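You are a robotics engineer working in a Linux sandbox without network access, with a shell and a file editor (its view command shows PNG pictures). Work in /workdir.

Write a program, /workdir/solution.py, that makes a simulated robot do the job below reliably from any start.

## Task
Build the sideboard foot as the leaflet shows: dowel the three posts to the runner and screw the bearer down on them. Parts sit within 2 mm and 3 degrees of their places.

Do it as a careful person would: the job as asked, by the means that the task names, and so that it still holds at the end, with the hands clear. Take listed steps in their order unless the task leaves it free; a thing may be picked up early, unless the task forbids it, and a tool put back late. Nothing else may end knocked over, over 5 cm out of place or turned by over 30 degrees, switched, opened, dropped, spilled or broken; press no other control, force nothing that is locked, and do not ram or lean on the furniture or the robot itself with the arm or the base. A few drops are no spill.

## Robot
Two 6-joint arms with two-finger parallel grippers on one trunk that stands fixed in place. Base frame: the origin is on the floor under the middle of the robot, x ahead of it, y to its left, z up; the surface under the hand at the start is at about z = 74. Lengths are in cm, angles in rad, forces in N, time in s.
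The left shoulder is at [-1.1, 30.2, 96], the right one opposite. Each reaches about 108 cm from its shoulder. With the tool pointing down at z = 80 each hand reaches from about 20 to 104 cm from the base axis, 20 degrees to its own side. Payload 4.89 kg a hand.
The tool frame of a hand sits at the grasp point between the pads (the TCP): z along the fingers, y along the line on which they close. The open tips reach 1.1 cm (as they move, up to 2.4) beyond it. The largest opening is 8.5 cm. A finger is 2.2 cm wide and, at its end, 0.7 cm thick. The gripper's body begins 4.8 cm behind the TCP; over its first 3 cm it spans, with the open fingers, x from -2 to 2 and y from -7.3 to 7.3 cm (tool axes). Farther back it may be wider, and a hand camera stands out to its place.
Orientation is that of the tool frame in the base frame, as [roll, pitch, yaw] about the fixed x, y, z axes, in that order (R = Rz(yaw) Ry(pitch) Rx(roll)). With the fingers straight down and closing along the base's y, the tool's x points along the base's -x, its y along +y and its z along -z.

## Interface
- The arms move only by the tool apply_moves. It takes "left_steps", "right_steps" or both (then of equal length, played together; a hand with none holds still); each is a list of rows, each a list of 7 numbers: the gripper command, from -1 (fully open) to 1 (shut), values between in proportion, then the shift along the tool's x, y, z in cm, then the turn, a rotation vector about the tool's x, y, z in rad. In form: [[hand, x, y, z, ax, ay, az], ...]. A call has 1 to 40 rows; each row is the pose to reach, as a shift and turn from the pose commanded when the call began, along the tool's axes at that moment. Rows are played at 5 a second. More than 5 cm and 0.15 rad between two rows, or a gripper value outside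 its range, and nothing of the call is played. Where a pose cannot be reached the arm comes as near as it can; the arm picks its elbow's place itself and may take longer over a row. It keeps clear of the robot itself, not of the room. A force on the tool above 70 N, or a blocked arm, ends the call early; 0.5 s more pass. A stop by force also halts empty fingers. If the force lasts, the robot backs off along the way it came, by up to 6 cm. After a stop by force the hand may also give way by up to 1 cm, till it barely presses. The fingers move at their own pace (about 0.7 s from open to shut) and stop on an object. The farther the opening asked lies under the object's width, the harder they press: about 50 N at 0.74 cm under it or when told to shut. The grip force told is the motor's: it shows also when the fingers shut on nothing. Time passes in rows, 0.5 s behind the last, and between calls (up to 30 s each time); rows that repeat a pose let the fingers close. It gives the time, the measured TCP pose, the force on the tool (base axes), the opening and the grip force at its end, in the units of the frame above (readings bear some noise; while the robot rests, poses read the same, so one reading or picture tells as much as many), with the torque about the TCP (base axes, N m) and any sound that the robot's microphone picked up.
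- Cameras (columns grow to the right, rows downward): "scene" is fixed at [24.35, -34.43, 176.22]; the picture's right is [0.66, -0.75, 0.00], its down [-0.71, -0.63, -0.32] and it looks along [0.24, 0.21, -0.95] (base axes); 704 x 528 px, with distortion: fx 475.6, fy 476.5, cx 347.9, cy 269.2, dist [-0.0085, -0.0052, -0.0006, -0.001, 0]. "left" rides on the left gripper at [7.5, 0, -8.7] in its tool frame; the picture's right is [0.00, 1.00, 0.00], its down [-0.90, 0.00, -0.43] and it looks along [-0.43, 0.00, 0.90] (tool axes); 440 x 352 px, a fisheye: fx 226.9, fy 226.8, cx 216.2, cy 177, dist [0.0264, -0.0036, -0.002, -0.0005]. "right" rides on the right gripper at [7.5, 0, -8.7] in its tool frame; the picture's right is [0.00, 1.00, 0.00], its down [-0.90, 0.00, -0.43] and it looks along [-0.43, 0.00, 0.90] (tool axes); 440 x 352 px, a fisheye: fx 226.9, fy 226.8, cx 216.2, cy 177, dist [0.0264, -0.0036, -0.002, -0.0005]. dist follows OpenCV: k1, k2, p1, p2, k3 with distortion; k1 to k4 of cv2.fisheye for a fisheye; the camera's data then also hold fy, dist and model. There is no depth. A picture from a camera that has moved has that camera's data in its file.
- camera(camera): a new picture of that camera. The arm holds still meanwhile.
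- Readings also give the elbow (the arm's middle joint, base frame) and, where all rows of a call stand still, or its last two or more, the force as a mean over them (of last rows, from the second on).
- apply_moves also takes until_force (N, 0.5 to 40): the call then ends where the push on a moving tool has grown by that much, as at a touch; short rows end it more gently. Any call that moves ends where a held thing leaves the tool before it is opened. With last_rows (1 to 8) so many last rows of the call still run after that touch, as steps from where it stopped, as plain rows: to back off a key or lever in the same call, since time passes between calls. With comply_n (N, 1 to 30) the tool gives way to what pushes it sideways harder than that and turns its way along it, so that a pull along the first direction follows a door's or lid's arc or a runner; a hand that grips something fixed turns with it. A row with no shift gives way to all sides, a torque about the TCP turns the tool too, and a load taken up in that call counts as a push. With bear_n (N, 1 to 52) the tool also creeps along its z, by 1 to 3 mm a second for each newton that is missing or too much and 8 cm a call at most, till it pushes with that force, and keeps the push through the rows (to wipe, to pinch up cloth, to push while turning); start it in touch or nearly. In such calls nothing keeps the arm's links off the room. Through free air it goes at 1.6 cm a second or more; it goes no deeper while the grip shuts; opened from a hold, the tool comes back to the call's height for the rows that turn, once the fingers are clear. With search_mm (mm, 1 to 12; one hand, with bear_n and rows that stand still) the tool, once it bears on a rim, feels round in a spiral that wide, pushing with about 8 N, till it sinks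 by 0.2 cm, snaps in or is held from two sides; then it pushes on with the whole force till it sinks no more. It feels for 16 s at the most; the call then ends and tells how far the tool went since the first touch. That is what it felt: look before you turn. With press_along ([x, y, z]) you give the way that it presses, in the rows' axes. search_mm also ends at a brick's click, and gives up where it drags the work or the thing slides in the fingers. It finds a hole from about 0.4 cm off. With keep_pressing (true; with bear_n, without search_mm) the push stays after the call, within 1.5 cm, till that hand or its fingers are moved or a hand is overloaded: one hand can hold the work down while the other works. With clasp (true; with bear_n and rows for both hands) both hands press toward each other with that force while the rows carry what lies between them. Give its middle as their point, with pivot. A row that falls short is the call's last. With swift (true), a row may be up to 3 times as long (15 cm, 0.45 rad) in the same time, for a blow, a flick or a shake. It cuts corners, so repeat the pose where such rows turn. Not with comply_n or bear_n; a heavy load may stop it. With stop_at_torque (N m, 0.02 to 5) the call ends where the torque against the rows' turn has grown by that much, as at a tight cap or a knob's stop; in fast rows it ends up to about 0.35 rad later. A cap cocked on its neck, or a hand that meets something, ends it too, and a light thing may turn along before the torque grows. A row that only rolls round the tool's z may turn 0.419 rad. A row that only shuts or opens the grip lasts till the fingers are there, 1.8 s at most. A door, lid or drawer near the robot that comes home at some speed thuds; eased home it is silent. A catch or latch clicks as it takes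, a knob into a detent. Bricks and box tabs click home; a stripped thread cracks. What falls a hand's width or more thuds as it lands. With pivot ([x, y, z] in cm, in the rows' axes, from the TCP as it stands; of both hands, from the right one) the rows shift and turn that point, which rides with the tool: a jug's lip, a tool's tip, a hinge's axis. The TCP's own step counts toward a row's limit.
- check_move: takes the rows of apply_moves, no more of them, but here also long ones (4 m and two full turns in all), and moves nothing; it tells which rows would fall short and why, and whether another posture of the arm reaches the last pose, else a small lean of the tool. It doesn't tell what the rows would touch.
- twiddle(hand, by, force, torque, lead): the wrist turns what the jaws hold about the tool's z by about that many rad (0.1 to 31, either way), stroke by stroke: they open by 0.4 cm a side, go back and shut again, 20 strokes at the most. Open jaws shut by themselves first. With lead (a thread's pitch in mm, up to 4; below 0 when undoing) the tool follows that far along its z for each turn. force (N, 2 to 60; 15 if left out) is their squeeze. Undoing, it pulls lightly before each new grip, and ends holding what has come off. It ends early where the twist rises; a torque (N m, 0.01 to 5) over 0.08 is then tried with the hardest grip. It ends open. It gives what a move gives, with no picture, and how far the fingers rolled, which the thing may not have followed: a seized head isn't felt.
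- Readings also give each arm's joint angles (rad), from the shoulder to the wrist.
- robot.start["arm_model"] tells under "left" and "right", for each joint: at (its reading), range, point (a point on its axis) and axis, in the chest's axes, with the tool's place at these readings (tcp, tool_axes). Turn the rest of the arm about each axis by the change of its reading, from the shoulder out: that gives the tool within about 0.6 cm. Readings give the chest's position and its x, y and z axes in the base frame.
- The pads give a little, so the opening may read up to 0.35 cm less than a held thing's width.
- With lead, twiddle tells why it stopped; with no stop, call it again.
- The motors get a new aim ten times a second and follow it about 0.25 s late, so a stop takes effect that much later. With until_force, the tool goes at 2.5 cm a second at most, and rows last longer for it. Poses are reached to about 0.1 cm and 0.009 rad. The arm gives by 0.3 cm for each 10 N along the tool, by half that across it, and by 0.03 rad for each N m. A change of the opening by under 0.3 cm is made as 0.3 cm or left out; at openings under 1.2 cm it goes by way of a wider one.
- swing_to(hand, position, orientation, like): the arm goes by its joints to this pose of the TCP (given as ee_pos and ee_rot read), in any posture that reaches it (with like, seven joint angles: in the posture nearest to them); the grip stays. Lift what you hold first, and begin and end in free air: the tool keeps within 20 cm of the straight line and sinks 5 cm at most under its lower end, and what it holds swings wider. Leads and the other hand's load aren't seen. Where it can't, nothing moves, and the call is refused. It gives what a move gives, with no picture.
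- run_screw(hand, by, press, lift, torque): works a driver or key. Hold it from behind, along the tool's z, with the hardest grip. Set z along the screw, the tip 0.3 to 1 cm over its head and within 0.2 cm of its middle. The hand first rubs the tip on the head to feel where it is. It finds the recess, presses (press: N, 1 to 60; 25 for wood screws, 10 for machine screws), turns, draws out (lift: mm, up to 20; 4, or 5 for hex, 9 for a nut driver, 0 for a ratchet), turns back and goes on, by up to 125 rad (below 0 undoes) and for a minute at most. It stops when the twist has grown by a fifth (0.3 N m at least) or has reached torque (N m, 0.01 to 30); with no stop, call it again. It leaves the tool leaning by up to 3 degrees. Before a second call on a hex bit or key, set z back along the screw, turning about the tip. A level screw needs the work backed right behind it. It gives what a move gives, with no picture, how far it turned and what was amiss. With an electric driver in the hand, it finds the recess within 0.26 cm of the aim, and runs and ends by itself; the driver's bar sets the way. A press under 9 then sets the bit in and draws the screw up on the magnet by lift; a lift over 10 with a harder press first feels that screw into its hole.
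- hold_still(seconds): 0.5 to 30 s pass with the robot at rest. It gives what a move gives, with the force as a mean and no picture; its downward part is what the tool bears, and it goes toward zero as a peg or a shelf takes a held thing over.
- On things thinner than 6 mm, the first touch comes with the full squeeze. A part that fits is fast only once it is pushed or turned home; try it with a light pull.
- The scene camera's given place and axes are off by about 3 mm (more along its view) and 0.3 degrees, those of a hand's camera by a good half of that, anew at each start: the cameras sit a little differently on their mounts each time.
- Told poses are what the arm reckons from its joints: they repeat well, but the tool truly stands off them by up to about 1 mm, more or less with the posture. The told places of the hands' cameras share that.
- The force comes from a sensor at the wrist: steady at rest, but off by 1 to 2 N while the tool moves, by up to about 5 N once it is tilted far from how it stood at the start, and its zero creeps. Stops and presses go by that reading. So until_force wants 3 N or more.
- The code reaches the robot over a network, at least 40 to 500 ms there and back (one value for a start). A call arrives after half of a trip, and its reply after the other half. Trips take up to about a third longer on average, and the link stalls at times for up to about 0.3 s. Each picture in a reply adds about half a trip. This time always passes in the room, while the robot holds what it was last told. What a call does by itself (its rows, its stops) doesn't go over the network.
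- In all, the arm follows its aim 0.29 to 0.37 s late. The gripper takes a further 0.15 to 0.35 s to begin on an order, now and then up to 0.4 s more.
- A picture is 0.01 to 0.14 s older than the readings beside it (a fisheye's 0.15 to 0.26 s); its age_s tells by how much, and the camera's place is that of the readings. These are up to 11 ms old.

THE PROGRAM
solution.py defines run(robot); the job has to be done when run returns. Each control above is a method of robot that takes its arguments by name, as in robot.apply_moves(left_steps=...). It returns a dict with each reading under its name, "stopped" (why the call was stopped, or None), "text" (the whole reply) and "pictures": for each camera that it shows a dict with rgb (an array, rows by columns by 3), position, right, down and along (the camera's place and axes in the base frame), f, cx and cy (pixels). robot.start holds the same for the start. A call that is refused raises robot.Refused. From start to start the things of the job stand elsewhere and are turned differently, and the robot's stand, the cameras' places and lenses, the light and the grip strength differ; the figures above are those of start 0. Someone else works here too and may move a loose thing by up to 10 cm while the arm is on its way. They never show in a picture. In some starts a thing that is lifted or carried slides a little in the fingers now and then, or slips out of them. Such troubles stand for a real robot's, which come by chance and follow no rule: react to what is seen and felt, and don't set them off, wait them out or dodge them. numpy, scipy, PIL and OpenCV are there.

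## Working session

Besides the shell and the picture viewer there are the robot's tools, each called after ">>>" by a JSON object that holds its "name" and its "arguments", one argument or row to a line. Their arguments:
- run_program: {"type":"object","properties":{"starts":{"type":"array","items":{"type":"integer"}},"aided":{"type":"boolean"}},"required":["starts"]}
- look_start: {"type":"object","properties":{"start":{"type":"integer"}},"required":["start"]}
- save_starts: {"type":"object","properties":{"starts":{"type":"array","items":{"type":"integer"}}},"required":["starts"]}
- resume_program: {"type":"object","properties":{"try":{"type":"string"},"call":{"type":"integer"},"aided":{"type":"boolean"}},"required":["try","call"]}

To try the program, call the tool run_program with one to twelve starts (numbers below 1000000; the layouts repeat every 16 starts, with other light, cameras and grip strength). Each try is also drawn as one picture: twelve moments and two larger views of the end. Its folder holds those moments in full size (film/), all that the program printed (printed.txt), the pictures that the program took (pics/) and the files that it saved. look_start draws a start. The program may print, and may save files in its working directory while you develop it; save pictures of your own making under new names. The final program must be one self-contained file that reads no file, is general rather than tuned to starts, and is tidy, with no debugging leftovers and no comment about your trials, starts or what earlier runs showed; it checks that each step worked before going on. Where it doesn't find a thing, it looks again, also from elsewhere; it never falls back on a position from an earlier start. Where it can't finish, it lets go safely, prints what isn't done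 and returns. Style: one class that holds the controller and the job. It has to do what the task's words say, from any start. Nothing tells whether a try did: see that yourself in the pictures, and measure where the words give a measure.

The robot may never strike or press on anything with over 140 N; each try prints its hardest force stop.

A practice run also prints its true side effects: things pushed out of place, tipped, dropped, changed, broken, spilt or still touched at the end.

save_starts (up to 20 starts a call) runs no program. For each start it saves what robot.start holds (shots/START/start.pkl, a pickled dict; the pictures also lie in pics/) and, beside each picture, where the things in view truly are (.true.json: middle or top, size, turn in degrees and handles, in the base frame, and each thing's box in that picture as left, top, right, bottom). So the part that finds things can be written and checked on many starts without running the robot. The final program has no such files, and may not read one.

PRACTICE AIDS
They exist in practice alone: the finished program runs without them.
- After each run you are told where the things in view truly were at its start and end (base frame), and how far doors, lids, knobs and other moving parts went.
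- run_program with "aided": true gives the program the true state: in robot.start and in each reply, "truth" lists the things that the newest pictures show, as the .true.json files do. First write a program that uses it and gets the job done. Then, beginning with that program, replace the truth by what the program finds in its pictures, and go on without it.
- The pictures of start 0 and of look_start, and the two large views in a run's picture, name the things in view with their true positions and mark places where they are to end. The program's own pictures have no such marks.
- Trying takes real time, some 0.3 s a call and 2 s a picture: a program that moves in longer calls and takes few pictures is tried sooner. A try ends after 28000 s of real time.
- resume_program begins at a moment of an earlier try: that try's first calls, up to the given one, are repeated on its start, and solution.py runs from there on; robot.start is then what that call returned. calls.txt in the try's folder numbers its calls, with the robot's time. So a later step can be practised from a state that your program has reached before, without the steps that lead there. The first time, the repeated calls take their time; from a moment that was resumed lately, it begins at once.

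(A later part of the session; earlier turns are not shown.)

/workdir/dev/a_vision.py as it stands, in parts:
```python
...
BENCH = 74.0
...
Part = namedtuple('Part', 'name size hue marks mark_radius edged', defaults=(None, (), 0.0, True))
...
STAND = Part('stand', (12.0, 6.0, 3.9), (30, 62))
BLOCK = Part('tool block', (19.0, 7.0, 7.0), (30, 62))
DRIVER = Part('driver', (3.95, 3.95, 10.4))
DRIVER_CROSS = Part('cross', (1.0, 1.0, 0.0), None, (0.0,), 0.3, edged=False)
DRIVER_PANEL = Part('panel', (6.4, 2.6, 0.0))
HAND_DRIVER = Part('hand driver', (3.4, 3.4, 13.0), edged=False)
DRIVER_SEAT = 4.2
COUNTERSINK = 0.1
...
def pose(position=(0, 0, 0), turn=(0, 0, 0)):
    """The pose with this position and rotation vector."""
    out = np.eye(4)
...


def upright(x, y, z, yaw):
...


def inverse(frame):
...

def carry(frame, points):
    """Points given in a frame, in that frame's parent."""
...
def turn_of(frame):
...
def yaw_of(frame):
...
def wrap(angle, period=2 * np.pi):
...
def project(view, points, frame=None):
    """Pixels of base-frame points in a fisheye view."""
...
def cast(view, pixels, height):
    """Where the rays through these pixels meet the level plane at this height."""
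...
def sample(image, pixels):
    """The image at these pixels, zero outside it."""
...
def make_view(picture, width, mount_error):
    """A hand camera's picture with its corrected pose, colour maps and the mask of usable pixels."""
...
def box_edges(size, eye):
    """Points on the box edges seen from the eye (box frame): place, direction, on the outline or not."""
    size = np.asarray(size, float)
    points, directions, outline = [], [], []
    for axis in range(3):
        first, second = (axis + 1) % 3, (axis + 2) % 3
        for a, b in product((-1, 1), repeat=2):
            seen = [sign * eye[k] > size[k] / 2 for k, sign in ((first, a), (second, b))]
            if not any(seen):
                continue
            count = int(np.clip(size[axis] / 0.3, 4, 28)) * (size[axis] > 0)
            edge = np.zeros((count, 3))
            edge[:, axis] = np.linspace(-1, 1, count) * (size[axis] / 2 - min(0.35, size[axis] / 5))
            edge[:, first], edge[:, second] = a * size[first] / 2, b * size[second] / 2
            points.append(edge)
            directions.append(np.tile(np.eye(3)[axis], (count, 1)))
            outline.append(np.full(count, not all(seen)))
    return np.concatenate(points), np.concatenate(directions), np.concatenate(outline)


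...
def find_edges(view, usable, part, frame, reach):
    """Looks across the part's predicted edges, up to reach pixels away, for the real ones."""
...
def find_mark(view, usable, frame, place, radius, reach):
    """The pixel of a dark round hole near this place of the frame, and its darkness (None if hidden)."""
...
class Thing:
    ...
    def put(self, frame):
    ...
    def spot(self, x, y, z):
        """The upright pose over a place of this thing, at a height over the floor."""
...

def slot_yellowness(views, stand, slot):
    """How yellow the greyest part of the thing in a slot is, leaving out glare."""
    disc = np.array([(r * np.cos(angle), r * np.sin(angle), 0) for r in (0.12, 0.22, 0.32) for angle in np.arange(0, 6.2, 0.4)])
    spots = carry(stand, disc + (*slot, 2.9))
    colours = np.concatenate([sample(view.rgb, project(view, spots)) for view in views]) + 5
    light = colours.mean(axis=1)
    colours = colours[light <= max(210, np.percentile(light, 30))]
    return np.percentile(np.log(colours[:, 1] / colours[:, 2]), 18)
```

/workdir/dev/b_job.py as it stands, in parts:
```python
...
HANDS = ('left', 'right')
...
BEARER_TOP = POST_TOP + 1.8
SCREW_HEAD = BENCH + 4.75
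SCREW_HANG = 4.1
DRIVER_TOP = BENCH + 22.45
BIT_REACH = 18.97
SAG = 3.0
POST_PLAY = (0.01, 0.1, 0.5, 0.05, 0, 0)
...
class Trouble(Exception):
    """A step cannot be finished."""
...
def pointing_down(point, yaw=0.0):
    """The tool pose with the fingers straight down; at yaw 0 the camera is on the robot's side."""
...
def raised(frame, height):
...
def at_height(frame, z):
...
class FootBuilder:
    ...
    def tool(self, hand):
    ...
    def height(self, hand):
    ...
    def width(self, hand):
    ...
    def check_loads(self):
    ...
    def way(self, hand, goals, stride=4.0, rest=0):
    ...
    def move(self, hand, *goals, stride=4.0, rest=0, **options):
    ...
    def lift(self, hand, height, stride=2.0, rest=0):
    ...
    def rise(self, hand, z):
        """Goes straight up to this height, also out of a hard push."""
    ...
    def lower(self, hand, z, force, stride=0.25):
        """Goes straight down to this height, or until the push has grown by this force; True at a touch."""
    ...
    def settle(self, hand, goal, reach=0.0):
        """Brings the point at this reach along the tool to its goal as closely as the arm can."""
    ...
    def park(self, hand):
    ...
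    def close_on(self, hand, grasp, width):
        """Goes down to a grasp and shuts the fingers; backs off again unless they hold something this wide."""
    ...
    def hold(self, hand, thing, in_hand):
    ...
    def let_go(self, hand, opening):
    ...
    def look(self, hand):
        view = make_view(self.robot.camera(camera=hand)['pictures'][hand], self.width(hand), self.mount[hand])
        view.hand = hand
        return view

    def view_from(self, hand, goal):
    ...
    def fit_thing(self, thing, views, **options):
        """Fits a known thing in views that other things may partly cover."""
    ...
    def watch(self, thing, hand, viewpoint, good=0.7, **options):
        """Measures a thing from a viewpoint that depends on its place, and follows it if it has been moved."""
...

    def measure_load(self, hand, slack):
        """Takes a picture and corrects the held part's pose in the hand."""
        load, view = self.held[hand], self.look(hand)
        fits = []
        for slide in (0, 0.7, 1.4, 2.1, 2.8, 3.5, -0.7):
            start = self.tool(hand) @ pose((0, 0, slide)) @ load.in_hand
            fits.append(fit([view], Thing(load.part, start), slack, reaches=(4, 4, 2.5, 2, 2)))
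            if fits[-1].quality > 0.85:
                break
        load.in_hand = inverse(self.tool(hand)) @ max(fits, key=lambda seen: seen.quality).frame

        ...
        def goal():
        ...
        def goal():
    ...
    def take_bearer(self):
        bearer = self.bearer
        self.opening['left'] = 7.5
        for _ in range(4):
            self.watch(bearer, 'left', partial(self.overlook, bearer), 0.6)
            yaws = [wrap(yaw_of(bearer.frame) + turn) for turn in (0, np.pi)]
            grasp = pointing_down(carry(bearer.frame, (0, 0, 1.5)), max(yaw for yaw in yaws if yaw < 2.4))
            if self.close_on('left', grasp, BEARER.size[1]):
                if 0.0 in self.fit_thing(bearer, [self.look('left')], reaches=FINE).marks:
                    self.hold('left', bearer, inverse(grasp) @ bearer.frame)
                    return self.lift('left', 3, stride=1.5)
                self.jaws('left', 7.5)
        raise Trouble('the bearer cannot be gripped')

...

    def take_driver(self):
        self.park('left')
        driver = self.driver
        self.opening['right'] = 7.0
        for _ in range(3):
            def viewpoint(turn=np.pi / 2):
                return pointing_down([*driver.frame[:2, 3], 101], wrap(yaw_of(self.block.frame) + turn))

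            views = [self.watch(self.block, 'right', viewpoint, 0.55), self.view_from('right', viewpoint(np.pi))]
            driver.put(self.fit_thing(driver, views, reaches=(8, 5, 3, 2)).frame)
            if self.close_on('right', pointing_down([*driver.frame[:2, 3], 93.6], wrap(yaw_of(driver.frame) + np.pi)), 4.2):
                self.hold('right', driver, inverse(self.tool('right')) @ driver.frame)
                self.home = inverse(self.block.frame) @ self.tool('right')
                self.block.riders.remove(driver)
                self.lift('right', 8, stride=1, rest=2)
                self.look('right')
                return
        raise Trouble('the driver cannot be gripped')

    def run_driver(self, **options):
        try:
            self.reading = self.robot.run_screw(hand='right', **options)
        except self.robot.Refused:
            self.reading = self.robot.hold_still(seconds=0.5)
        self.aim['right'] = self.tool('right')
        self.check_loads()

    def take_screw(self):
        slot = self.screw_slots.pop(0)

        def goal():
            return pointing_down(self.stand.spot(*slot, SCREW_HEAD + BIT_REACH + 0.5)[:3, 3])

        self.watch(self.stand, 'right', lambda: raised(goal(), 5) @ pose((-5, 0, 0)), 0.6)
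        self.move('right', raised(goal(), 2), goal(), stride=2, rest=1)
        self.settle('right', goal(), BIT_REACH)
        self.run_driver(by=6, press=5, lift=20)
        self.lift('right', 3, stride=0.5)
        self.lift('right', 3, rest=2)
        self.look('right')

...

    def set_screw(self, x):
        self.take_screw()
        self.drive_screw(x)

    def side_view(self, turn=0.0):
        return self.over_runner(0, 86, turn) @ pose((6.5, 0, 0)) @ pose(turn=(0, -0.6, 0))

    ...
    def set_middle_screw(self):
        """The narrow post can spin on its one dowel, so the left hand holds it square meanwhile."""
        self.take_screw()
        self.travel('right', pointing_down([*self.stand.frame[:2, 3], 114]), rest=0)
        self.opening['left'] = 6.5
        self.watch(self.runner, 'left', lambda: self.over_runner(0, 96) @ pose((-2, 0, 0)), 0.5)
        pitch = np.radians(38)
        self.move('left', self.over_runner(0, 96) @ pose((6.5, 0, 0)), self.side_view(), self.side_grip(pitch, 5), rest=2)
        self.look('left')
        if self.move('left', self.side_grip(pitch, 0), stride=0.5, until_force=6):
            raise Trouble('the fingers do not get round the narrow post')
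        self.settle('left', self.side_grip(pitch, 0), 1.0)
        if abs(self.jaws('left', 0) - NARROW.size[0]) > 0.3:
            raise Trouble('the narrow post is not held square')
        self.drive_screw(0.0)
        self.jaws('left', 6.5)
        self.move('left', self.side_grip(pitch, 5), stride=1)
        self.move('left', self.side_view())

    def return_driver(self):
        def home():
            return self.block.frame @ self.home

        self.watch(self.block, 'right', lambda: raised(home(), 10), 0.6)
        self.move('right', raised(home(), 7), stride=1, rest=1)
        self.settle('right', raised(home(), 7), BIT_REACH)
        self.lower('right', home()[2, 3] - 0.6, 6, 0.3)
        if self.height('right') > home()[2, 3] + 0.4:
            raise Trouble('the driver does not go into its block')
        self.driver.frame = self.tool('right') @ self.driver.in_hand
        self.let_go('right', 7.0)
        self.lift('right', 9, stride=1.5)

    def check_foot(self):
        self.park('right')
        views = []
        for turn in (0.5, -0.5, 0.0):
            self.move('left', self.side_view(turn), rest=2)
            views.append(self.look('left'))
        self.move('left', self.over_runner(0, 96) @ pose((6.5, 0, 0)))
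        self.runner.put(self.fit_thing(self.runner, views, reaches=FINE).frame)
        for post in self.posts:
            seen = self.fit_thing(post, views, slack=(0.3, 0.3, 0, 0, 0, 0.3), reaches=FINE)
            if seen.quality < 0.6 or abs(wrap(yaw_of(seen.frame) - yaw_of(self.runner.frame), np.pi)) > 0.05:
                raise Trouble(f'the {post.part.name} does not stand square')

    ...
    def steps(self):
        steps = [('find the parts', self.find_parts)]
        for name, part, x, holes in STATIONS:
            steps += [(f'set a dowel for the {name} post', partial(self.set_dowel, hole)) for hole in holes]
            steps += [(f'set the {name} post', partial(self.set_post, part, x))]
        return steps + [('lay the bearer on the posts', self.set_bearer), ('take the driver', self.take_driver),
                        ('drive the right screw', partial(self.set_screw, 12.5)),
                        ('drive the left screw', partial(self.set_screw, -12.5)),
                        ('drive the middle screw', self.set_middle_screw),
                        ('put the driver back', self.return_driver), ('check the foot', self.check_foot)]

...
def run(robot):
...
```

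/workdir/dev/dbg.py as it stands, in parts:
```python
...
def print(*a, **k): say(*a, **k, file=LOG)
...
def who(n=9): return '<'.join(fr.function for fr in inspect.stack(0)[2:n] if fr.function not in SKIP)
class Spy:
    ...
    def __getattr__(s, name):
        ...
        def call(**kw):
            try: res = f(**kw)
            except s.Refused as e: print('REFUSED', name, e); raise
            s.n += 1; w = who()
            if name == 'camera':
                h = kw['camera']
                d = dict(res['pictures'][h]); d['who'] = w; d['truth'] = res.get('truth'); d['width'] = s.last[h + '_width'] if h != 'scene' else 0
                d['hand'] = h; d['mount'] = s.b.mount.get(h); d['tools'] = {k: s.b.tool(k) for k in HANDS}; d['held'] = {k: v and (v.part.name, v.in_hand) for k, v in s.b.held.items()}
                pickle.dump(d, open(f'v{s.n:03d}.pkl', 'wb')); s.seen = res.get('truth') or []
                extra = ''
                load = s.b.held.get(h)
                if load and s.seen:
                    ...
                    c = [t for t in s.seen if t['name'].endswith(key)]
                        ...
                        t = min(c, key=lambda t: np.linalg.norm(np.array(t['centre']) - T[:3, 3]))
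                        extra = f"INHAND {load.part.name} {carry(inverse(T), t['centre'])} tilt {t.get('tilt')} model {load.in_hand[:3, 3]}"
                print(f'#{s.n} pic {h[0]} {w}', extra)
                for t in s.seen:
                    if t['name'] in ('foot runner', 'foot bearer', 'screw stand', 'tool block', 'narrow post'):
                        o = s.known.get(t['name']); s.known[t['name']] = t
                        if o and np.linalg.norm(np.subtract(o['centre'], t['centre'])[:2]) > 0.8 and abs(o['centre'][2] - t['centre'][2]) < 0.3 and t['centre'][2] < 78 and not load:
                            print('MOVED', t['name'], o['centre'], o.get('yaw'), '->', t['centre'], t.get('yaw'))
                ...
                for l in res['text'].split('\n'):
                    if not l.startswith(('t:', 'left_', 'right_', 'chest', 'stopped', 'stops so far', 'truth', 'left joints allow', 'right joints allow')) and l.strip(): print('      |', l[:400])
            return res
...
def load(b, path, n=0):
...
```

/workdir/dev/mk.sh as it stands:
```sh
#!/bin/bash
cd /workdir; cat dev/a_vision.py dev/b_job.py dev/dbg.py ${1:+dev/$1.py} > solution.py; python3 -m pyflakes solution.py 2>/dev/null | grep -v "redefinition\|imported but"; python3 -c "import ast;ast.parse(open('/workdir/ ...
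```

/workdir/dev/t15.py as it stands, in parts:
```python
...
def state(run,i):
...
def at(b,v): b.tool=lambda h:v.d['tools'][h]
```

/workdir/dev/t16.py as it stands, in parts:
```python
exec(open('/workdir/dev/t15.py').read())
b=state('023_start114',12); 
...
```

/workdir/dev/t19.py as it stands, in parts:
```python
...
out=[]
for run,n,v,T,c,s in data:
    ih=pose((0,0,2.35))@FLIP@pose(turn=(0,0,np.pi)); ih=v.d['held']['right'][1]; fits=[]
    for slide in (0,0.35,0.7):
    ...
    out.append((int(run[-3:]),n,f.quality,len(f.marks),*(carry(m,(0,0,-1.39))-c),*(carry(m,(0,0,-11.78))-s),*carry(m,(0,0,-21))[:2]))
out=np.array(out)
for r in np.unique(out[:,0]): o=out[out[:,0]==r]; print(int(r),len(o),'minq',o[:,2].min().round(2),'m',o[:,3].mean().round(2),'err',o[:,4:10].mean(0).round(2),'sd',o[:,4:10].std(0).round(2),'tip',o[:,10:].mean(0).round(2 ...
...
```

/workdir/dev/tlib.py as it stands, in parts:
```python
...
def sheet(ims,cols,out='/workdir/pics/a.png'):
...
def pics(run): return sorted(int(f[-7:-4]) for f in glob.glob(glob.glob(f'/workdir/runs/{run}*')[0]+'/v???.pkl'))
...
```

```bash
cd /workdir; python3 - <<'E'
s=open('dev/t19.py').read()
s=s.replace("    ih=pose((0,0,2.35))","    c,s=(carry(inverse(v.tool)@T,p) for p in (c,s)); T0=T; T=v.tool\n    ih=pose((0,0,2.35))")
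s=s.replace("out=np.array(out)","    if run[-3:] in sys.argv[4:]: print(n,v.who[:20],np.array(out[-1][2:]).round(2),(inverse(T0)@T)[:3,3].round(2),np.degrees(turn_of(inverse(T0)@T)).round(2))\nout=np.array(out)")
open('dev/t19.py','w').write(s)
E
python3 dev/t19.py 5.38 2.1 -0.95 122 125
```

```text
248 take_driver<persist< [ 0.95  1.    0.03  0.06  0.26  0.5  -0.05  0.24  0.97 -0.14] [ 0.01 -0.01 -0.12] [ 0.1  -0.05 -0.01]
250 watch<take_screw<set [ 1.    1.    0.17  0.   -0.37 -0.1   0.03 -0.38 -0.15 -0.1 ] [ 0.03 -0.04 -0.13] [-0.02 -0.42 -0.06]
256 take_screw<set_screw [ 1.    1.   -0.05  0.03  0.12 -0.06 -0.01  0.11  0.    0.01] [ 0.02 -0.02 -0.11] [-0.11  0.05 -0.04]
258 watch<drive_screw<se [ 1.    1.   -0.06  0.02  0.04 -0.12  0.06  0.13 -0.03  0.03] [ 0.04 -0.01 -0.12] [-0.02 -0.1  -0.01]
261 drive_screw<set_scre [ 1.    1.   -0.09  0.04 -0.   -0.05  0.08 -0.01 -0.03  0.03] [ 0.01  0.03 -0.16] [-0.02 -0.11 -0.01]
267 take_driver<persist< [ 0.94  1.    0.01 -0.11  0.25  0.53 -0.03  0.33  0.93  0.14] [ 0.07 -0.04 -0.11] [0.03 0.17 0.07]
269 watch<take_screw<set [ 1.    1.   -0.06  0.09  0.02 -0.12  0.05  0.01 -0.15  0.01] [-0.03 -0.03 -0.12] [ 0.08 -0.03 -0.06]
276 take_screw<set_screw [ 1.    1.   -0.14  0.08  0.17 -0.1   0.05  0.16 -0.02  0.1 ] [-0.02 -0.04 -0.11] [ 0.02 -0.14 -0.02]
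278 watch<drive_screw<se [ 0.75  1.    0.19  0.14 -0.65 -0.13  0.14 -0.66 -0.23  0.08] [-0.03 -0.03 -0.13] [ 0.08 -0.05  0.02]
280 drive_screw<set_scre [ 0.95  1.   -0.    0.1  -0.33 -0.13 -0.01 -0.34 -0.21 -0.17] [-0.05 -0.05 -0.13] [ 0.09 -0.03  0.03]
283 drive_screw<set_scre [ 1.    1.    0.03  0.11 -0.25 -0.21  0.03 -0.26 -0.17 -0.08] [-0.04 -0.02 -0.15] [-0.01 -0.09  0.06]
285 watch<take_screw<set [ 1.    1.   -0.17  0.02  0.12 -0.22  0.01  0.11 -0.03  0.02] [-0.03 -0.05 -0.11] [-0.02 -0.06 -0.03]
294 take_screw<set_screw [ 1.    1.   -0.06  0.06 -0.07 -0.09  0.11 -0.08 -0.01  0.08] [-0.03  0.05 -0.13] [-0.07 -0.04  0.01]
296 watch<drive_screw<se [ 0.99  1.    0.09  0.04 -0.35  0.    0.1  -0.26  0.1   0.15] [-0.04 -0.04 -0.13] [ 0.09 -0.    0.03]
298 drive_screw<set_scre [ 1.    1.    0.11  0.1  -0.3   0.02  0.17 -0.31  0.11  0.15] [-0.05 -0.02 -0.13] [0.08 0.   0.03]
114 15 minq 0.93 m 0.93 err [-0.02  0.07  0.    0.08  0.02  0.01] sd [0.05 0.02 0.08 0.04 0.04 0.08] tip [ 0.2  -0.06] [0.23 0.05]
120 5 minq 0.96 m 1.0 err [-0.07 -0.01  0.1  -0.04 -0.03  0.11] sd [0.02 0.04 0.08 0.06 0.05 0.06] tip [ 0.01 -0.09] [0.08 0.13]
121 17 minq 0.94 m 1.0 err [-0.02 -0.02 -0.05 -0.02 -0.01 -0.05] sd [0.06 0.03 0.09 0.04 0.06 0.1 ] tip [ 0.05 -0.05] [0.08 0.09]
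122 5 minq 0.95 m 1.0 err [0.   0.03 0.01 0.04 0.02 0.02] sd [0.09 0.02 0.21 0.23 0.05 0.22] tip [ 0.15 -0.03] [0.41 0.07]
123 5 minq 0.93 m 0.8 err [-0.   -0.    0.02  0.05  0.01  0.03] sd [0.05 0.03 0.06 0.03 0.02 0.05] tip [0.07 0.05] [0.03 0.02]
124 10 minq 0.98 m 1.0 err [-0.08  0.    0.02 -0.13 -0.01  0.03] sd [0.03 0.04 0.1  0.04 0.06 0.1 ] tip [-0.05 -0.05] [0.06 0.08]
125 10 minq 0.75 m 1.0 err [ 0.    0.06 -0.14 -0.04  0.06 -0.13] sd [0.11 0.07 0.27 0.21 0.06 0.28] tip [0.03 0.05] [0.32 0.1 ]
[-0.026  0.018 -0.006 -0.011  0.009  0.002  0.066 -0.025]
```

```bash
cd /workdir; cat > dev/t20.py <<'E'
exec(open('/workdir/dev/tlib.py').read())
data=pickle.load(open('/workdir/dev/drv.pkl','rb')); ims=[]
for run,n,v,T,c,s in data:
    if (run[-3:],n) not in (('122',248),('122',250),('125',278),('125',267)): continue
    fr=T@v.d['held']['right'][1]@pose((2.1,0,-.95),(0,np.pi/2,0))
    e=find_edges(v,v.usable,DRIVER_PANEL,fr,3)
    im=cv2.resize(np.clip(v.rgb,0,255).astype(np.uint8)[...,::-1],None,fx=4,fy=4,interpolation=cv2.INTER_CUBIC)
    for q in (e.pixels+.5)*4-.5: cv2.circle(im,tuple(np.round(q).astype(int)),1,(0,255,0),-1)
    ims.append(im[520:860,700:1010])
sheet(ims,4)
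E
python3 dev/t20.py
```

```text
(no output)
```

View /workdir/pics/a.png

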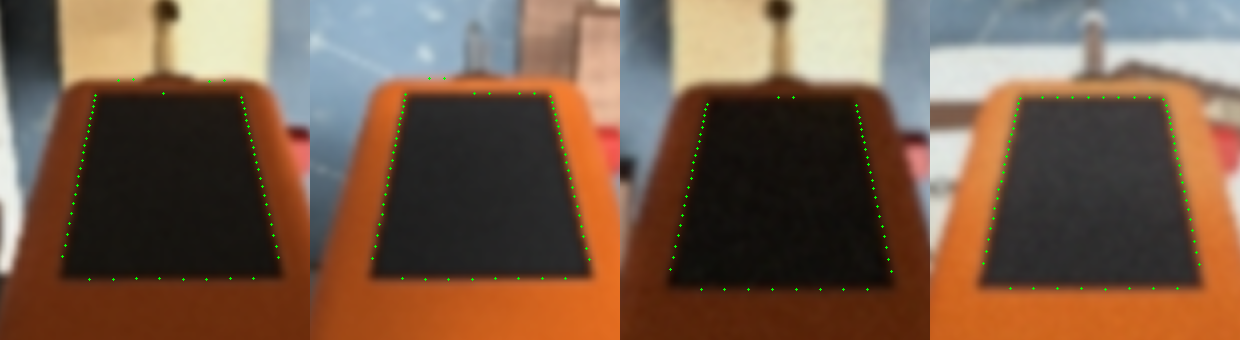

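```bash
cd /workdir; python3 - <<'E'
exec(open('/workdir/dev/tlib.py').read())
data=pickle.load(open('/workdir/dev/drv.pkl','rb'))
for r in sorted({d[0] for d in data}):
    print(r[-3:],' '.join(f"{n}:{c[0]:.2f}/{s[0]:.2f}" for run,n,v,T,c,s in data if run==r))
for r in ('024_start125','024_start122','024_start120','024_start123','024_start124'):
    n=pics(r)[-2]; d=pickle.load(open(f'/workdir/runs/{r}/v{n}.pkl','rb')); T=d['tools']['right']; t={t['name']:np.array(t['centre']) for t in d['truth']}
    print(r,carry(inverse(T),t['electric cross screwdriver']),carry(inverse(T),t['electric cross screwdriver shaft']))
E
grep -m3 -B1 -A3 "camera" runs/024_start121/calls.txt | head -5
```

```text
114 297:-0.04/0.02 299:-0.01/-0.06 305:-0.08/-0.03 307:-0.09/-0.03 310:-0.06/-0.11 313:-0.07/-0.09 315:0.03/-0.05 321:0.01/-0.07 323:-0.06/-0.04 325:-0.05/-0.03 328:-0.06/0.13 330:-0.00/0.15 338:-0.05/0.21 349:-0.01/0.19 352:0.00/0.20
120 261:-0.07/-0.02 263:-0.05/0.05 268:0.05/0.03 270:0.06/-0.02 272:0.02/0.04
121 261:0.03/0.06 263:0.05/0.03 270:0.08/-0.00 272:0.11/0.03 274:0.03/0.05 277:0.04/0.04 279:0.03/0.05 285:-0.02/0.07 287:0.08/0.06 289:0.01/0.09 292:0.04/0.14 294:0.03/0.11 299:0.06/0.11 308:0.03/0.15 310:0.06/0.08 313:0.10/0.20 318:0.09/0.17
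122 248:0.03/0.03 250:-0.05/0.00 256:0.02/0.06 258:0.02/0.08 261:0.03/-0.01
123 262:0.04/0.04 264:0.03/0.07 271:0.03/-0.02 273:0.05/0.01 275:0.00/0.08
124 259:0.04/0.06 261:-0.01/0.07 270:-0.04/0.05 272:0.03/0.05 274:0.01/0.03 277:-0.02/0.10 279:-0.03/0.05 284:-0.07/0.00 286:-0.00/0.09 288:0.05/0.14
125 267:0.03/0.06 269:-0.10/-0.05 276:-0.09/-0.06 278:-0.10/0.02 280:-0.07/-0.05 283:-0.14/0.02 285:-0.04/0.08 294:-0.14/-0.03 296:-0.18/-0.01 298:-0.21/-0.04
024_start125 [-0.168 -0.136  4.008] [ 0.226 -0.107 14.41 ]
024_start122 [-0.095  0.053  4.202] [-0.207  0.117 14.605]
024_start120 [ 0.049 -0.017  4.32 ] [ 0.239 -0.058 14.719]
024_start123 [0.023 0.023 4.04 ] [ 0.109  0.033 14.44 ]
024_start124 [0.01  0.033 4.09 ] [ 0.114  0.016 14.49 ]
2 3.0 s apply_moves
3 3.1 s camera
4 3.3 s camera
5 5.9 s apply_moves
6 6.0 s camera
```

```bash
cd /workdir; cat > dev/t21.py <<'E'
exec(open('/workdir/dev/t15.py').read())
data=pickle.load(open('/workdir/dev/drv.pkl','rb'))
def panel_edge(view, tool):
    along = np.arange(-1.5, 5.5, 0.02)
    strip = np.array([[(2.1, y, z) for z in along] for y in (-0.8, -0.4, 0, 0.4, 0.8)])
    warmth = sample(view.warmth, project(view, carry(tool, strip))).mean(axis=0)
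    return along[40 + np.argmax(np.correlate(warmth, np.repeat([1, -1], 40)))]
for r in sorted({d[0] for d in data}):
    print(r[-3:],np.array([panel_edge(v,T)-c[2]+3.74 for run,n,v,T,c,s in data if run==r]).round(2))
def greyness(view, stand, slot):
    line=np.arange(-1,1.01,0.1)
    spots=np.array([[(x,y,2.5) for x in line] for y in line])+(*slot,0)
    c=sample(view.rgb,project(view,carry(stand,spots)))+5; y=np.log(c[...,1]/c[...,2])
    return 1-np.percentile(y,6)/np.median(y), np.clip(1-y/np.median(y)-0.15,0,1).sum()*0.01
for run,n,v,T,c,s in data:
    if 'watch<take_screw' in v.who:
        b=state(run,11); at(b,v); b.held['right'].in_hand=v.d['held']['right'][1]; fr=b.fit_thing(b.stand,[v]).frame
        print(run[-3:],n,[np.round(greyness(v,fr,sl),2) for sl in b.screw_slots])
E
python3 dev/t21.py
```

```text
114 [-0.06 -0.03 -0.04 -0.02 -0.05  0.02  0.06  0.07  0.04 -0.   -0.05 -0.1  -0.09 -0.13 -0.04]
120 [ 0.15 -0.02  0.25  0.21  0.17]
121 [0.16 0.16 0.14 0.16 0.25 0.3  0.16 0.08 0.24 0.2  0.27 0.2  0.11 0.17 0.15 0.14 0.12]
122 [0.17 0.2  0.19 0.15 0.07]
123 [0.22 0.17 0.15 0.26 0.21]
124 [ 0.24  0.1   0.06  0.03  0.1   0.05 -0.02  0.08 -0.03  0.02]
125 [ 0.09 -0.04 -0.08 -0.15 -0.16 -0.15 -0.08 -0.24 -0.36 -0.32]
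114 299 [array([0.6, 0.3], dtype=float32), array([0.68, 0.35], dtype=float32), array([0.59, 0.3 ], dtype=float32)]
114 315 [array([0.11, 0.  ], dtype=float32), array([0.43, 0.19], dtype=float32), array([0.58, 0.28], dtype=float32)]
114 330 [array([0.09, 0.  ], dtype=float32), array([0.06, 0.  ], dtype=float32), array([0.56, 0.27], dtype=float32)]
120 263 [array([0.68, 0.38], dtype=float32), array([0.61, 0.33], dtype=float32), array([0.5 , 0.24], dtype=float32)]
121 263 [array([0.71, 0.37], dtype=float32), array([0.62, 0.33], dtype=float32), array([0.55, 0.26], dtype=float32)]
121 279 [array([0.16, 0.01], dtype=float32), array([0.55, 0.22], dtype=float32), array([0.59, 0.28], dtype=float32)]
121 294 [array([0.32, 0.17], dtype=float32), array([0.86, 0.97], dtype=float32), array([0.71, 0.38], dtype=float32)]
122 250 [array([0.61, 0.3 ], dtype=float32), array([0.57, 0.27], dtype=float32), array([0.52, 0.23], dtype=float32)]
123 264 [array([0.77, 0.46], dtype=float32), array([0.53, 0.24], dtype=float32), array([0.51, 0.23], dtype=float32)]
124 261 [array([0.61, 0.32], dtype=float32), array([0.68, 0.39], dtype=float32), array([0.52, 0.26], dtype=float32)]
124 279 [array([0.11, 0.  ], dtype=float32), array([0.49, 0.24], dtype=float32), array([0.54, 0.28], dtype=float32)]
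125 269 [array([0.52, 0.31], dtype=float32), array([0.56, 0.27], dtype=float32), array([0.59, 0.29], dtype=float32)]
125 285 [array([0.48, 0.45], dtype=float32), array([0.48, 0.21], dtype=float32), array([0.54, 0.26], dtype=float32)]
```

```bash
cd /workdir; python3 - <<'E'
a=open('dev/a_vision.py').read()
def rep(old,new,n=1):
    global a
    assert a.count(old)>=1 and (n==0 or a.count(old)==n),old
    a=a.replace(old,new)
i=a.index("DRIVER_CROSS ="); j=a.index("HAND_DRIVER =")
a=a[:i]+a[j:]
rep(" * (size[axis] > 0)","")
rep("BLOCK = Part('tool block', (19.0, 7.0, 7.0), (30, 62))","BLOCK = Part('tool block', (19.0, 7.0, 7.0), (30, 62), (), 0.45)")
i=a.index("def slot_yellowness")
a=a[:i]+'''def yellowness(colours):
    return np.log((colours[..., 1] + 5) / (colours[..., 2] + 5))


def slot_yellowness(views, stand, slot):
    """How yellow the greyest part of the thing in a slot is, leaving out glare."""
    disc = np.array([(r * np.cos(angle), r * np.sin(angle), 0) for r in (0.12, 0.22, 0.32) for angle in np.arange(0, 6.2, 0.4)])
    spots = carry(stand, disc + (*slot, 2.9))
    colours = np.concatenate([sample(view.rgb, project(view, spots)) for view in views])
    light = colours.mean(axis=1)
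    return np.percentile(yellowness(colours[light <= max(205, np.percentile(light, 30))]), 18)


def holds_screw(view, stand, slot):
    """Whether a grey head stands out against the stand at this slot."""
    spots = np.array(list(product(np.linspace(-1, 1, 21), np.linspace(-1, 1, 21), [2.5]))) + (*slot, 0)
    yellow = yellowness(sample(view.rgb, project(view, carry(stand, spots))))
    return np.percentile(yellow, 6) < 0.7 * np.median(yellow)


def panel_edge(view, tool):
    """How far along the tool the dark panel on the front of the held driver begins."""
    along = np.arange(-1.5, 5.5, 0.02)
    strip = np.array([[(2.1, y, z) for z in along] for y in (-0.8, -0.4, 0, 0.4, 0.8)])
    warmth = sample(view.warmth, project(view, carry(tool, strip))).mean(axis=0)
    return along[40 + np.argmax(np.correlate(warmth, np.repeat([1, -1], 40)))]
'''
open('dev/a_vision.py','w').write(a)

a=open('dev/b_job.py').read()
rep("BIT_REACH = 18.97\n","BLOCK_TOP = BENCH + 7.0\nBIT = pose((0, 0, -16.62))\nNUDGES = (0.0, 0.25, -0.25, 0.5, -0.5)\n")
rep('''        view = make_view(self.robot.camera(camera=hand)['pictures'][hand], self.width(hand), self.mount[hand])
''','''        self.reading = self.robot.camera(camera=hand)
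        view = make_view(self.reading['pictures'][hand], self.width(hand), self.mount[hand])
''')
rep('''    def measure_load(''','''    def hole_in(self, thing, x, view):
        """The middle of a hole in the top of a thing, as the view shows it."""
        place = np.array([x, 0, thing.part.size[2] / 2 - COUNTERSINK * (thing is self.bearer)])
        pixel, darkness = find_mark(view, view.usable, thing.frame, place, thing.part.mark_radius, 0.6)
        expected = carry(thing.frame, place)
        return cast(view, pixel, expected[2]) if darkness and darkness > 0.33 * thing.part.mark_radius else expected

    def measure_load(''')
i=a.index("    def take_driver("); j=a.index("    def side_view(")
a=a[:i]+'''    def take_driver(self):
        driver = self.driver
        self.opening['right'] = 7.0

        def viewpoint(turn=np.pi / 2):
            return pointing_down([*driver.frame[:2, 3], 101], wrap(yaw_of(self.block.frame) + turn))

        for _ in range(3):
            views = [self.watch(self.block, 'right', viewpoint, 0.55), self.view_from('right', viewpoint(np.pi))]
            driver.put(self.fit_thing(driver, views, reaches=(8, 5, 3, 2)).frame)
            grasp = pointing_down([*driver.frame[:2, 3], DRIVER_TOP - 2.85], wrap(yaw_of(driver.frame) + np.pi))
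            if self.close_on('right', grasp, 4.2):
                self.hold('right', driver, inverse(at_height(grasp, self.height('right'))) @ driver.frame)
                self.block.riders.remove(driver)
                self.panel_offset = driver.in_hand[2, 3] - panel_edge(self.look('right'), self.tool('right'))
                return self.lift('right', 8, stride=1)
        raise Trouble('the driver cannot be gripped')

    def follow_driver(self, view):
        """Corrects the driver's pose for its sliding in the fingers."""
        self.driver.in_hand[2, 3] = panel_edge(view, self.tool('right')) + self.panel_offset

    def bit_at(self, point, above=0.0, yaw=np.pi):
        """The tool pose that holds the driver upright with the tip of its bit this far over a point."""
        return raised(upright(*point, yaw), above) @ inverse(self.driver.in_hand @ BIT)

    def bring_bit(self, goal):
        """Brings the bit down to a goal from just above it; False if it touches something on the way."""
        self.move('right', raised(goal, 2.0), raised(goal, 1.2), stride=2, rest=1)
        if self.lower('right', goal[2, 3], 4, 0.3):
            return False
        self.settle('right', goal, 21.0)
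        return True

    def run_driver(self, **options):
        try:
            self.reading = self.robot.run_screw(hand='right', **options)
        except self.robot.Refused:
            self.reading = self.robot.hold_still(seconds=0.5)
        self.aim['right'] = self.tool('right')
        self.check_loads()

    def take_screw(self):
        """Draws a screw out of the stand on the magnet of the bit."""
        def over_head(above):
            return self.bit_at(self.stand.spot(*self.screw_slots[0], SCREW_HEAD)[:3, 3], above)

        if not self.held['right']:
            self.take_driver()
        for attempt, nudge in enumerate((*NUDGES, None)):
            view = self.watch(self.stand, 'right', lambda: over_head(7) @ pose((-5, 0, 0)), 0.6)
            self.follow_driver(view)
            if attempt and not holds_screw(view, self.stand.frame, self.screw_slots[0]):
                return self.screw_slots.pop(0)
            if nudge is None:
                break
            self.move('right', over_head(6))
            if self.bring_bit(over_head(0.6) @ pose((nudge, 0, 0))):
                self.run_driver(by=6, press=5, lift=20)
            self.lift('right', 3, stride=0.5)
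            self.lift('right', 3)
        raise Trouble('the screw does not come out of the stand')

    def drive_screw(self, x):
        def watch_hole():
            view = self.watch(self.runner, 'right', lambda: self.bit_at(self.bearer.spot(x, 0, BEARER_TOP)[:3, 3], SCREW_HANG + 5)
                              @ pose((-4, 0, 0)), 0.5)
            self.follow_driver(view)
            return self.hole_in(self.bearer, x, view) if x in self.bearer.holes else carry(self.bearer.frame, (x, 0, 0.8))

        for nudge in NUDGES:
            self.bring_bit(self.bit_at(watch_hole(), SCREW_HANG + 0.7) @ pose((nudge, 0, 0)))
            self.run_driver(by=125, press=35, lift=15)
            seated, tight = self.tool('right'), 'twist' in (self.reading['stopped'] or '')
            self.follow_driver(self.look('right'))
            home = tight and (seated @ self.driver.in_hand @ BIT)[2, 3] < BEARER_TOP + 0.3
            self.rise('right', self.bit_at((0, 0, BEARER_TOP), SCREW_HANG + 2)[2, 3])
            if home:
                self.bearer.holes.remove(x)
                return self.note_lean(carry(inverse(seated), watch_hole()))
        raise Trouble('the screw does not go home')

    def note_lean(self, tip):
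        """Corrects the driver's pose from where its tip has turned out to be in the tool frame."""
        before = (self.driver.in_hand @ BIT)[:3, 3]
        self.driver.in_hand = pose(turn=np.cross(before, tip) / before.dot(before)) @ self.driver.in_hand

    def set_screw(self, x):
        self.take_screw()
        self.drive_screw(x)
        askew, _, reach = (self.driver.in_hand @ BIT)[:3, 3]
        if abs(askew) > 0.15 or reach > 19.8:
            self.return_driver()

'''+a[j:]
i=a.index("    def return_driver("); j=a.index("    def check_foot(")
a=a[:i]+'''    def return_driver(self):
        """Stands the driver in its hole in the block again, turned as it was."""
        def over_hole(above, hole=None):
            hole = self.block.spot(-DRIVER_SEAT, 0, BLOCK_TOP)[:3, 3] if hole is None else hole
            return self.bit_at(hole, above, yaw_of(self.block.frame))

        for nudge in NUDGES:
            view = self.watch(self.block, 'right', lambda: over_hole(8) @ pose((-3, 0, 0)), 0.6)
            self.follow_driver(view)
            hole = self.hole_in(self.block, -DRIVER_SEAT, view)
            if self.bring_bit(over_hole(0.5, hole) @ pose((nudge, 0, 0))):
                self.lower('right', over_hole(-7)[2, 3], 7, 0.3)
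            if self.height('right') < over_hole(-5.5)[2, 3]:
                self.let_go('right', 7.0).frame = self.block.spot(-DRIVER_SEAT, 0, DRIVER_TOP - DRIVER.size[2] / 2)
                self.block.riders.append(self.driver)
                return self.lift('right', 7, stride=1.5)
            self.rise('right', over_hole(3)[2, 3])
        raise Trouble('the driver does not go into its block')

'''+a[j:]
rep("('lay the bearer on the posts', self.set_bearer), ('take the driver', self.take_driver),","('lay the bearer on the posts', self.set_bearer),")
rep('''    def set_screw(self, x):
        self.take_screw()''','''    def set_screw(self, x):
        self.park('left')
        self.take_screw()''')
rep("        self.look('left')\n        if self.move('left', self.side_grip","        if self.move('left', self.side_grip")
open('dev/b_job.py','w').write(a)
a=open('dev/dbg.py').read()
rep("                h = kw['camera']\n","                h = kw['camera']; s.last = res if 'left_ee_pos' in res else s.last\n")
rep("d['tools'] = {k: s.b.tool(k) for k in HANDS}","s.b.reading = s.last; d['tools'] = {k: s.b.tool(k) for k in HANDS}")
rep('''model {load.in_hand[:3, 3]}"
''','''model {load.in_hand[:3, 3]}"
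                        sh = [q for q in s.seen if q['name'].endswith('shaft')]
                        if load.part is DRIVER and sh:
                            p, q = carry(inverse(T), t['centre']), carry(inverse(T), sh[0]['centre'])
                            extra = f"TIP true {q + (q - p) * 0.466} model {(load.in_hand @ BIT)[:3, 3]}"
''')
rep(", 'right joints allow'))",", 'right joints allow', 'turned: 0.0'))")
open('dev/dbg.py','w').write(a)
E
dev/mk.sh
```

```text
(no output)
```

>>> {"name": "run_program", "arguments": {
  "starts": [125,126,127],
  "aided": true
}}

```text
start 125: the program ran to its end; ended at 4 s after 6 calls; force stops 0; side effects: none; picture: runs/025_start125/film.png
truly, at the start (base frame, cm): foot runner middle [54.6, -14.4, 75.3], turned -72.0 degrees; wide post middle [40.3, 16.0, 77.0], turned 179.0 degrees; narrow post middle [47.9, 14.4, 77.0], turned 131.0 degrees; wide post middle [70.2, 13.4, 77.0], turned 154.0 degrees; foot bearer middle [38.9, -9.7, 74.9], turned -80.0 degrees; wooden dowel middle [32.7, -36.3, 77.8], turned -94.0 degrees; wooden dowel middle [32.5, -39.3, 77.8], turned -94.0 degrees; wood screw middle [32.3, -42.3, 76.6], turned -94.0 degrees; wooden dowel middle [32.0, -45.2, 77.8], turned -94.0 degrees; wood screw middle [35.7, -36.5, 76.6], turned -94.0 degrees; wooden dowel middle [35.4, -39.4, 77.8], turned -94.0 degrees; wooden dowel middle [35.2, -42.4, 77.8], turned -94.0 degrees; wood screw middle [35.1, -45.4, 76.6], turned -94.0 degrees; electric cross screwdriver middle [55.7, -42.8, 89.9], turned -65.0 degrees; cross screwdriver middle [59.3, -50.4, 84.1], turned -65.0 degrees; way bar (green end pushed in: it drives in; red: o middle [55.3, -43.0, 84.8], slid to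 0.5 (shut -0.5, open 0.5)
truly, at the end (base frame, cm): foot runner middle [54.6, -14.4, 75.3], turned -72.0 degrees; wide post middle [40.3, 16.0, 77.0], turned 179.0 degrees; narrow post middle [47.9, 14.4, 77.0], turned 131.0 degrees; wide post middle [70.2, 13.4, 77.0], turned 154.0 degrees; foot bearer middle [38.9, -9.7, 74.9], turned -80.0 degrees; wooden dowel middle [32.7, -36.3, 77.8], turned -94.0 degrees; wooden dowel middle [32.5, -39.3, 77.8], turned -94.0 degrees; wood screw middle [32.3, -42.3, 76.6], turned -94.0 degrees; wooden dowel middle [32.0, -45.2, 77.8], turned -94.0 degrees; wood screw middle [35.7, -36.5, 76.6], turned -94.0 degrees; wooden dowel middle [35.4, -39.4, 77.8], turned -94.0 degrees; wooden dowel middle [35.2, -42.4, 77.8], turned -94.0 degrees; wood screw middle [35.1, -45.4, 76.6], turned -94.0 degrees; electric cross screwdriver middle [55.7, -42.8, 89.9], turned -65.0 degrees; way bar (green end pushed in: it drives in; red: o middle [55.3, -43.0, 84.8], slid to 0.5 (shut -0.5, open 0.5); cross screwdriver middle [59.3, -50.4, 84.1], turned -65.0 degrees
truly, parts that move: way bar (green end pushed in: it drives in; red: o slides from -5 (shut) to 5 (open) mm: 5 at the start, 5 to 5 on the way, 5 at the end

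start 126: the program ran to its end; ended at 4 s after 6 calls; force stops 0; side effects: none; picture: runs/025_start126/film.png
truly, at the start (base frame, cm): foot runner middle [44.9, -7.3, 75.3], turned -87.0 degrees; wide post middle [33.3, 26.1, 77.0], turned 147.0 degrees; narrow post middle [42.2, 17.1, 77.0], turned 136.0 degrees; wide post middle [57.2, 16.0, 77.0], turned 142.0 degrees; foot bearer middle [35.0, -11.4, 74.9], turned -93.0 degrees; wooden dowel middle [28.8, -34.3, 77.8], turned -67.0 degrees; wooden dowel middle [30.0, -37.1, 77.8], turned -67.0 degrees; wood screw middle [31.2, -39.8, 76.6], turned -67.0 degrees; wooden dowel middle [32.4, -42.6, 77.8], turned -67.0 degrees; wood screw middle [31.6, -33.1, 76.6], turned -67.0 degrees; wooden dowel middle [32.7, -35.9, 77.8], turned -67.0 degrees; wooden dowel middle [33.9, -38.6, 77.8], turned -67.0 degrees; wood screw middle [35.2, -41.4, 76.6], turned -67.0 degrees; cross screwdriver middle [55.8, -43.0, 84.1], turned -104.0 degrees; electric cross screwdriver middle [57.7, -34.9, 89.9], turned -104.0 degrees; way bar (green end pushed in: it drives in; red: o middle [57.3, -34.8, 84.8], slid to 0.5 (shut -0.5, open 0.5)
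truly, at the end (base frame, cm): foot runner middle [44.9, -7.3, 75.3], turned -87.0 degrees; wide post middle [33.3, 26.1, 77.0], turned 147.0 degrees; narrow post middle [42.2, 17.1, 77.0], turned 136.0 degrees; wide post middle [57.2, 16.0, 77.0], turned 142.0 degrees; foot bearer middle [35.0, -11.4, 74.9], turned -93.0 degrees; wooden dowel middle [28.8, -34.3, 77.8], turned -67.0 degrees; wooden dowel middle [30.0, -37.1, 77.8], turned -67.0 degrees; wood screw middle [31.2, -39.8, 76.6], turned -67.0 degrees; wooden dowel middle [32.4, -42.6, 77.8], turned -67.0 degrees; wood screw middle [31.6, -33.1, 76.6], turned -67.0 degrees; wooden dowel middle [32.7, -35.9, 77.8], turned -67.0 degrees; wooden dowel middle [33.9, -38.6, 77.8], turned -67.0 degrees; wood screw middle [35.2, -41.4, 76.6], turned -67.0 degrees; electric cross screwdriver middle [57.7, -34.9, 89.9], turned -104.0 degrees; cross screwdriver middle [55.8, -43.0, 84.1], turned -104.0 degrees; way bar (green end pushed in: it drives in; red: o middle [57.3, -34.8, 84.8], slid to 0.5 (shut -0.5, open 0.5)
truly, parts that move: way bar (green end pushed in: it drives in; red: o slides from -5 (shut) to 5 (open) mm: 5 at the start, 5 to 5 on the way, 5 at the end

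start 127: the program ran to its end; ended at 5 s after 6 calls; force stops 0; side effects: none; picture: runs/025_start127/film.png
truly, at the start (base frame, cm): foot runner middle [50.9, -6.4, 75.3], turned -92.0 degrees; wide post middle [36.6, 23.7, 77.0], turned -170.0 degrees; narrow post middle [53.4, 26.3, 77.0], turned 168.0 degrees; wide post middle [59.9, 17.5, 77.0], turned 153.0 degrees; foot bearer middle [32.3, -4.8, 74.9], turned -108.0 degrees; wooden dowel middle [32.3, -27.3, 77.8], turned -74.0 degrees; wooden dowel middle [33.1, -30.2, 77.8], turned -74.0 degrees; wood screw middle [34.0, -33.1, 76.6], turned -74.0 degrees; wooden dowel middle [34.8, -35.9, 77.8], turned -74.0 degrees; wood screw middle [35.2, -26.4, 76.6], turned -74.0 degrees; wooden dowel middle [36.0, -29.3, 77.8], turned -74.0 degrees; wooden dowel middle [36.9, -32.2, 77.8], turned -74.0 degrees; wood screw middle [37.7, -35.1, 76.6], turned -74.0 degrees; electric cross screwdriver middle [54.2, -35.1, 89.9], turned -80.0 degrees; cross screwdriver middle [55.8, -43.3, 84.1], turned -80.0 degrees; way bar (green end pushed in: it drives in; red: o middle [53.7, -35.2, 84.8], slid to 0.5 (shut -0.5, open 0.5)
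truly, at the end (base frame, cm): foot runner middle [50.9, -6.4, 75.3], turned -92.0 degrees; wide post middle [36.6, 23.7, 77.0], turned -170.0 degrees; narrow post middle [53.4, 26.3, 77.0], turned 168.0 degrees; wide post middle [59.9, 17.5, 77.0], turned 153.0 degrees; foot bearer middle [32.3, -4.8, 74.9], turned -108.0 degrees; wooden dowel middle [32.3, -27.3, 77.8], turned -74.0 degrees; wooden dowel middle [33.1, -30.2, 77.8], turned -74.0 degrees; wood screw middle [34.0, -33.1, 76.6], turned -74.0 degrees; wooden dowel middle [34.8, -35.9, 77.8], turned -74.0 degrees; wood screw middle [35.2, -26.4, 76.6], turned -74.0 degrees; wooden dowel middle [36.0, -29.3, 77.8], turned -74.0 degrees; wooden dowel middle [36.9, -32.2, 77.8], turned -74.0 degrees; wood screw middle [37.7, -35.1, 76.6], turned -74.0 degrees; electric cross screwdriver middle [54.2, -35.1, 89.9], turned -80.0 degrees; cross screwdriver middle [55.8, -43.3, 84.1], turned -80.0 degrees; way bar (green end pushed in: it drives in; red: o middle [53.7, -35.2, 84.8], slid to 0.5 (shut -0.5, open 0.5)
truly, parts that move: way bar (green end pushed in: it drives in; red: o slides from -5 (shut) to 5 (open) mm: 5 at the start, 5 to 5 on the way, 5 at the end
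```

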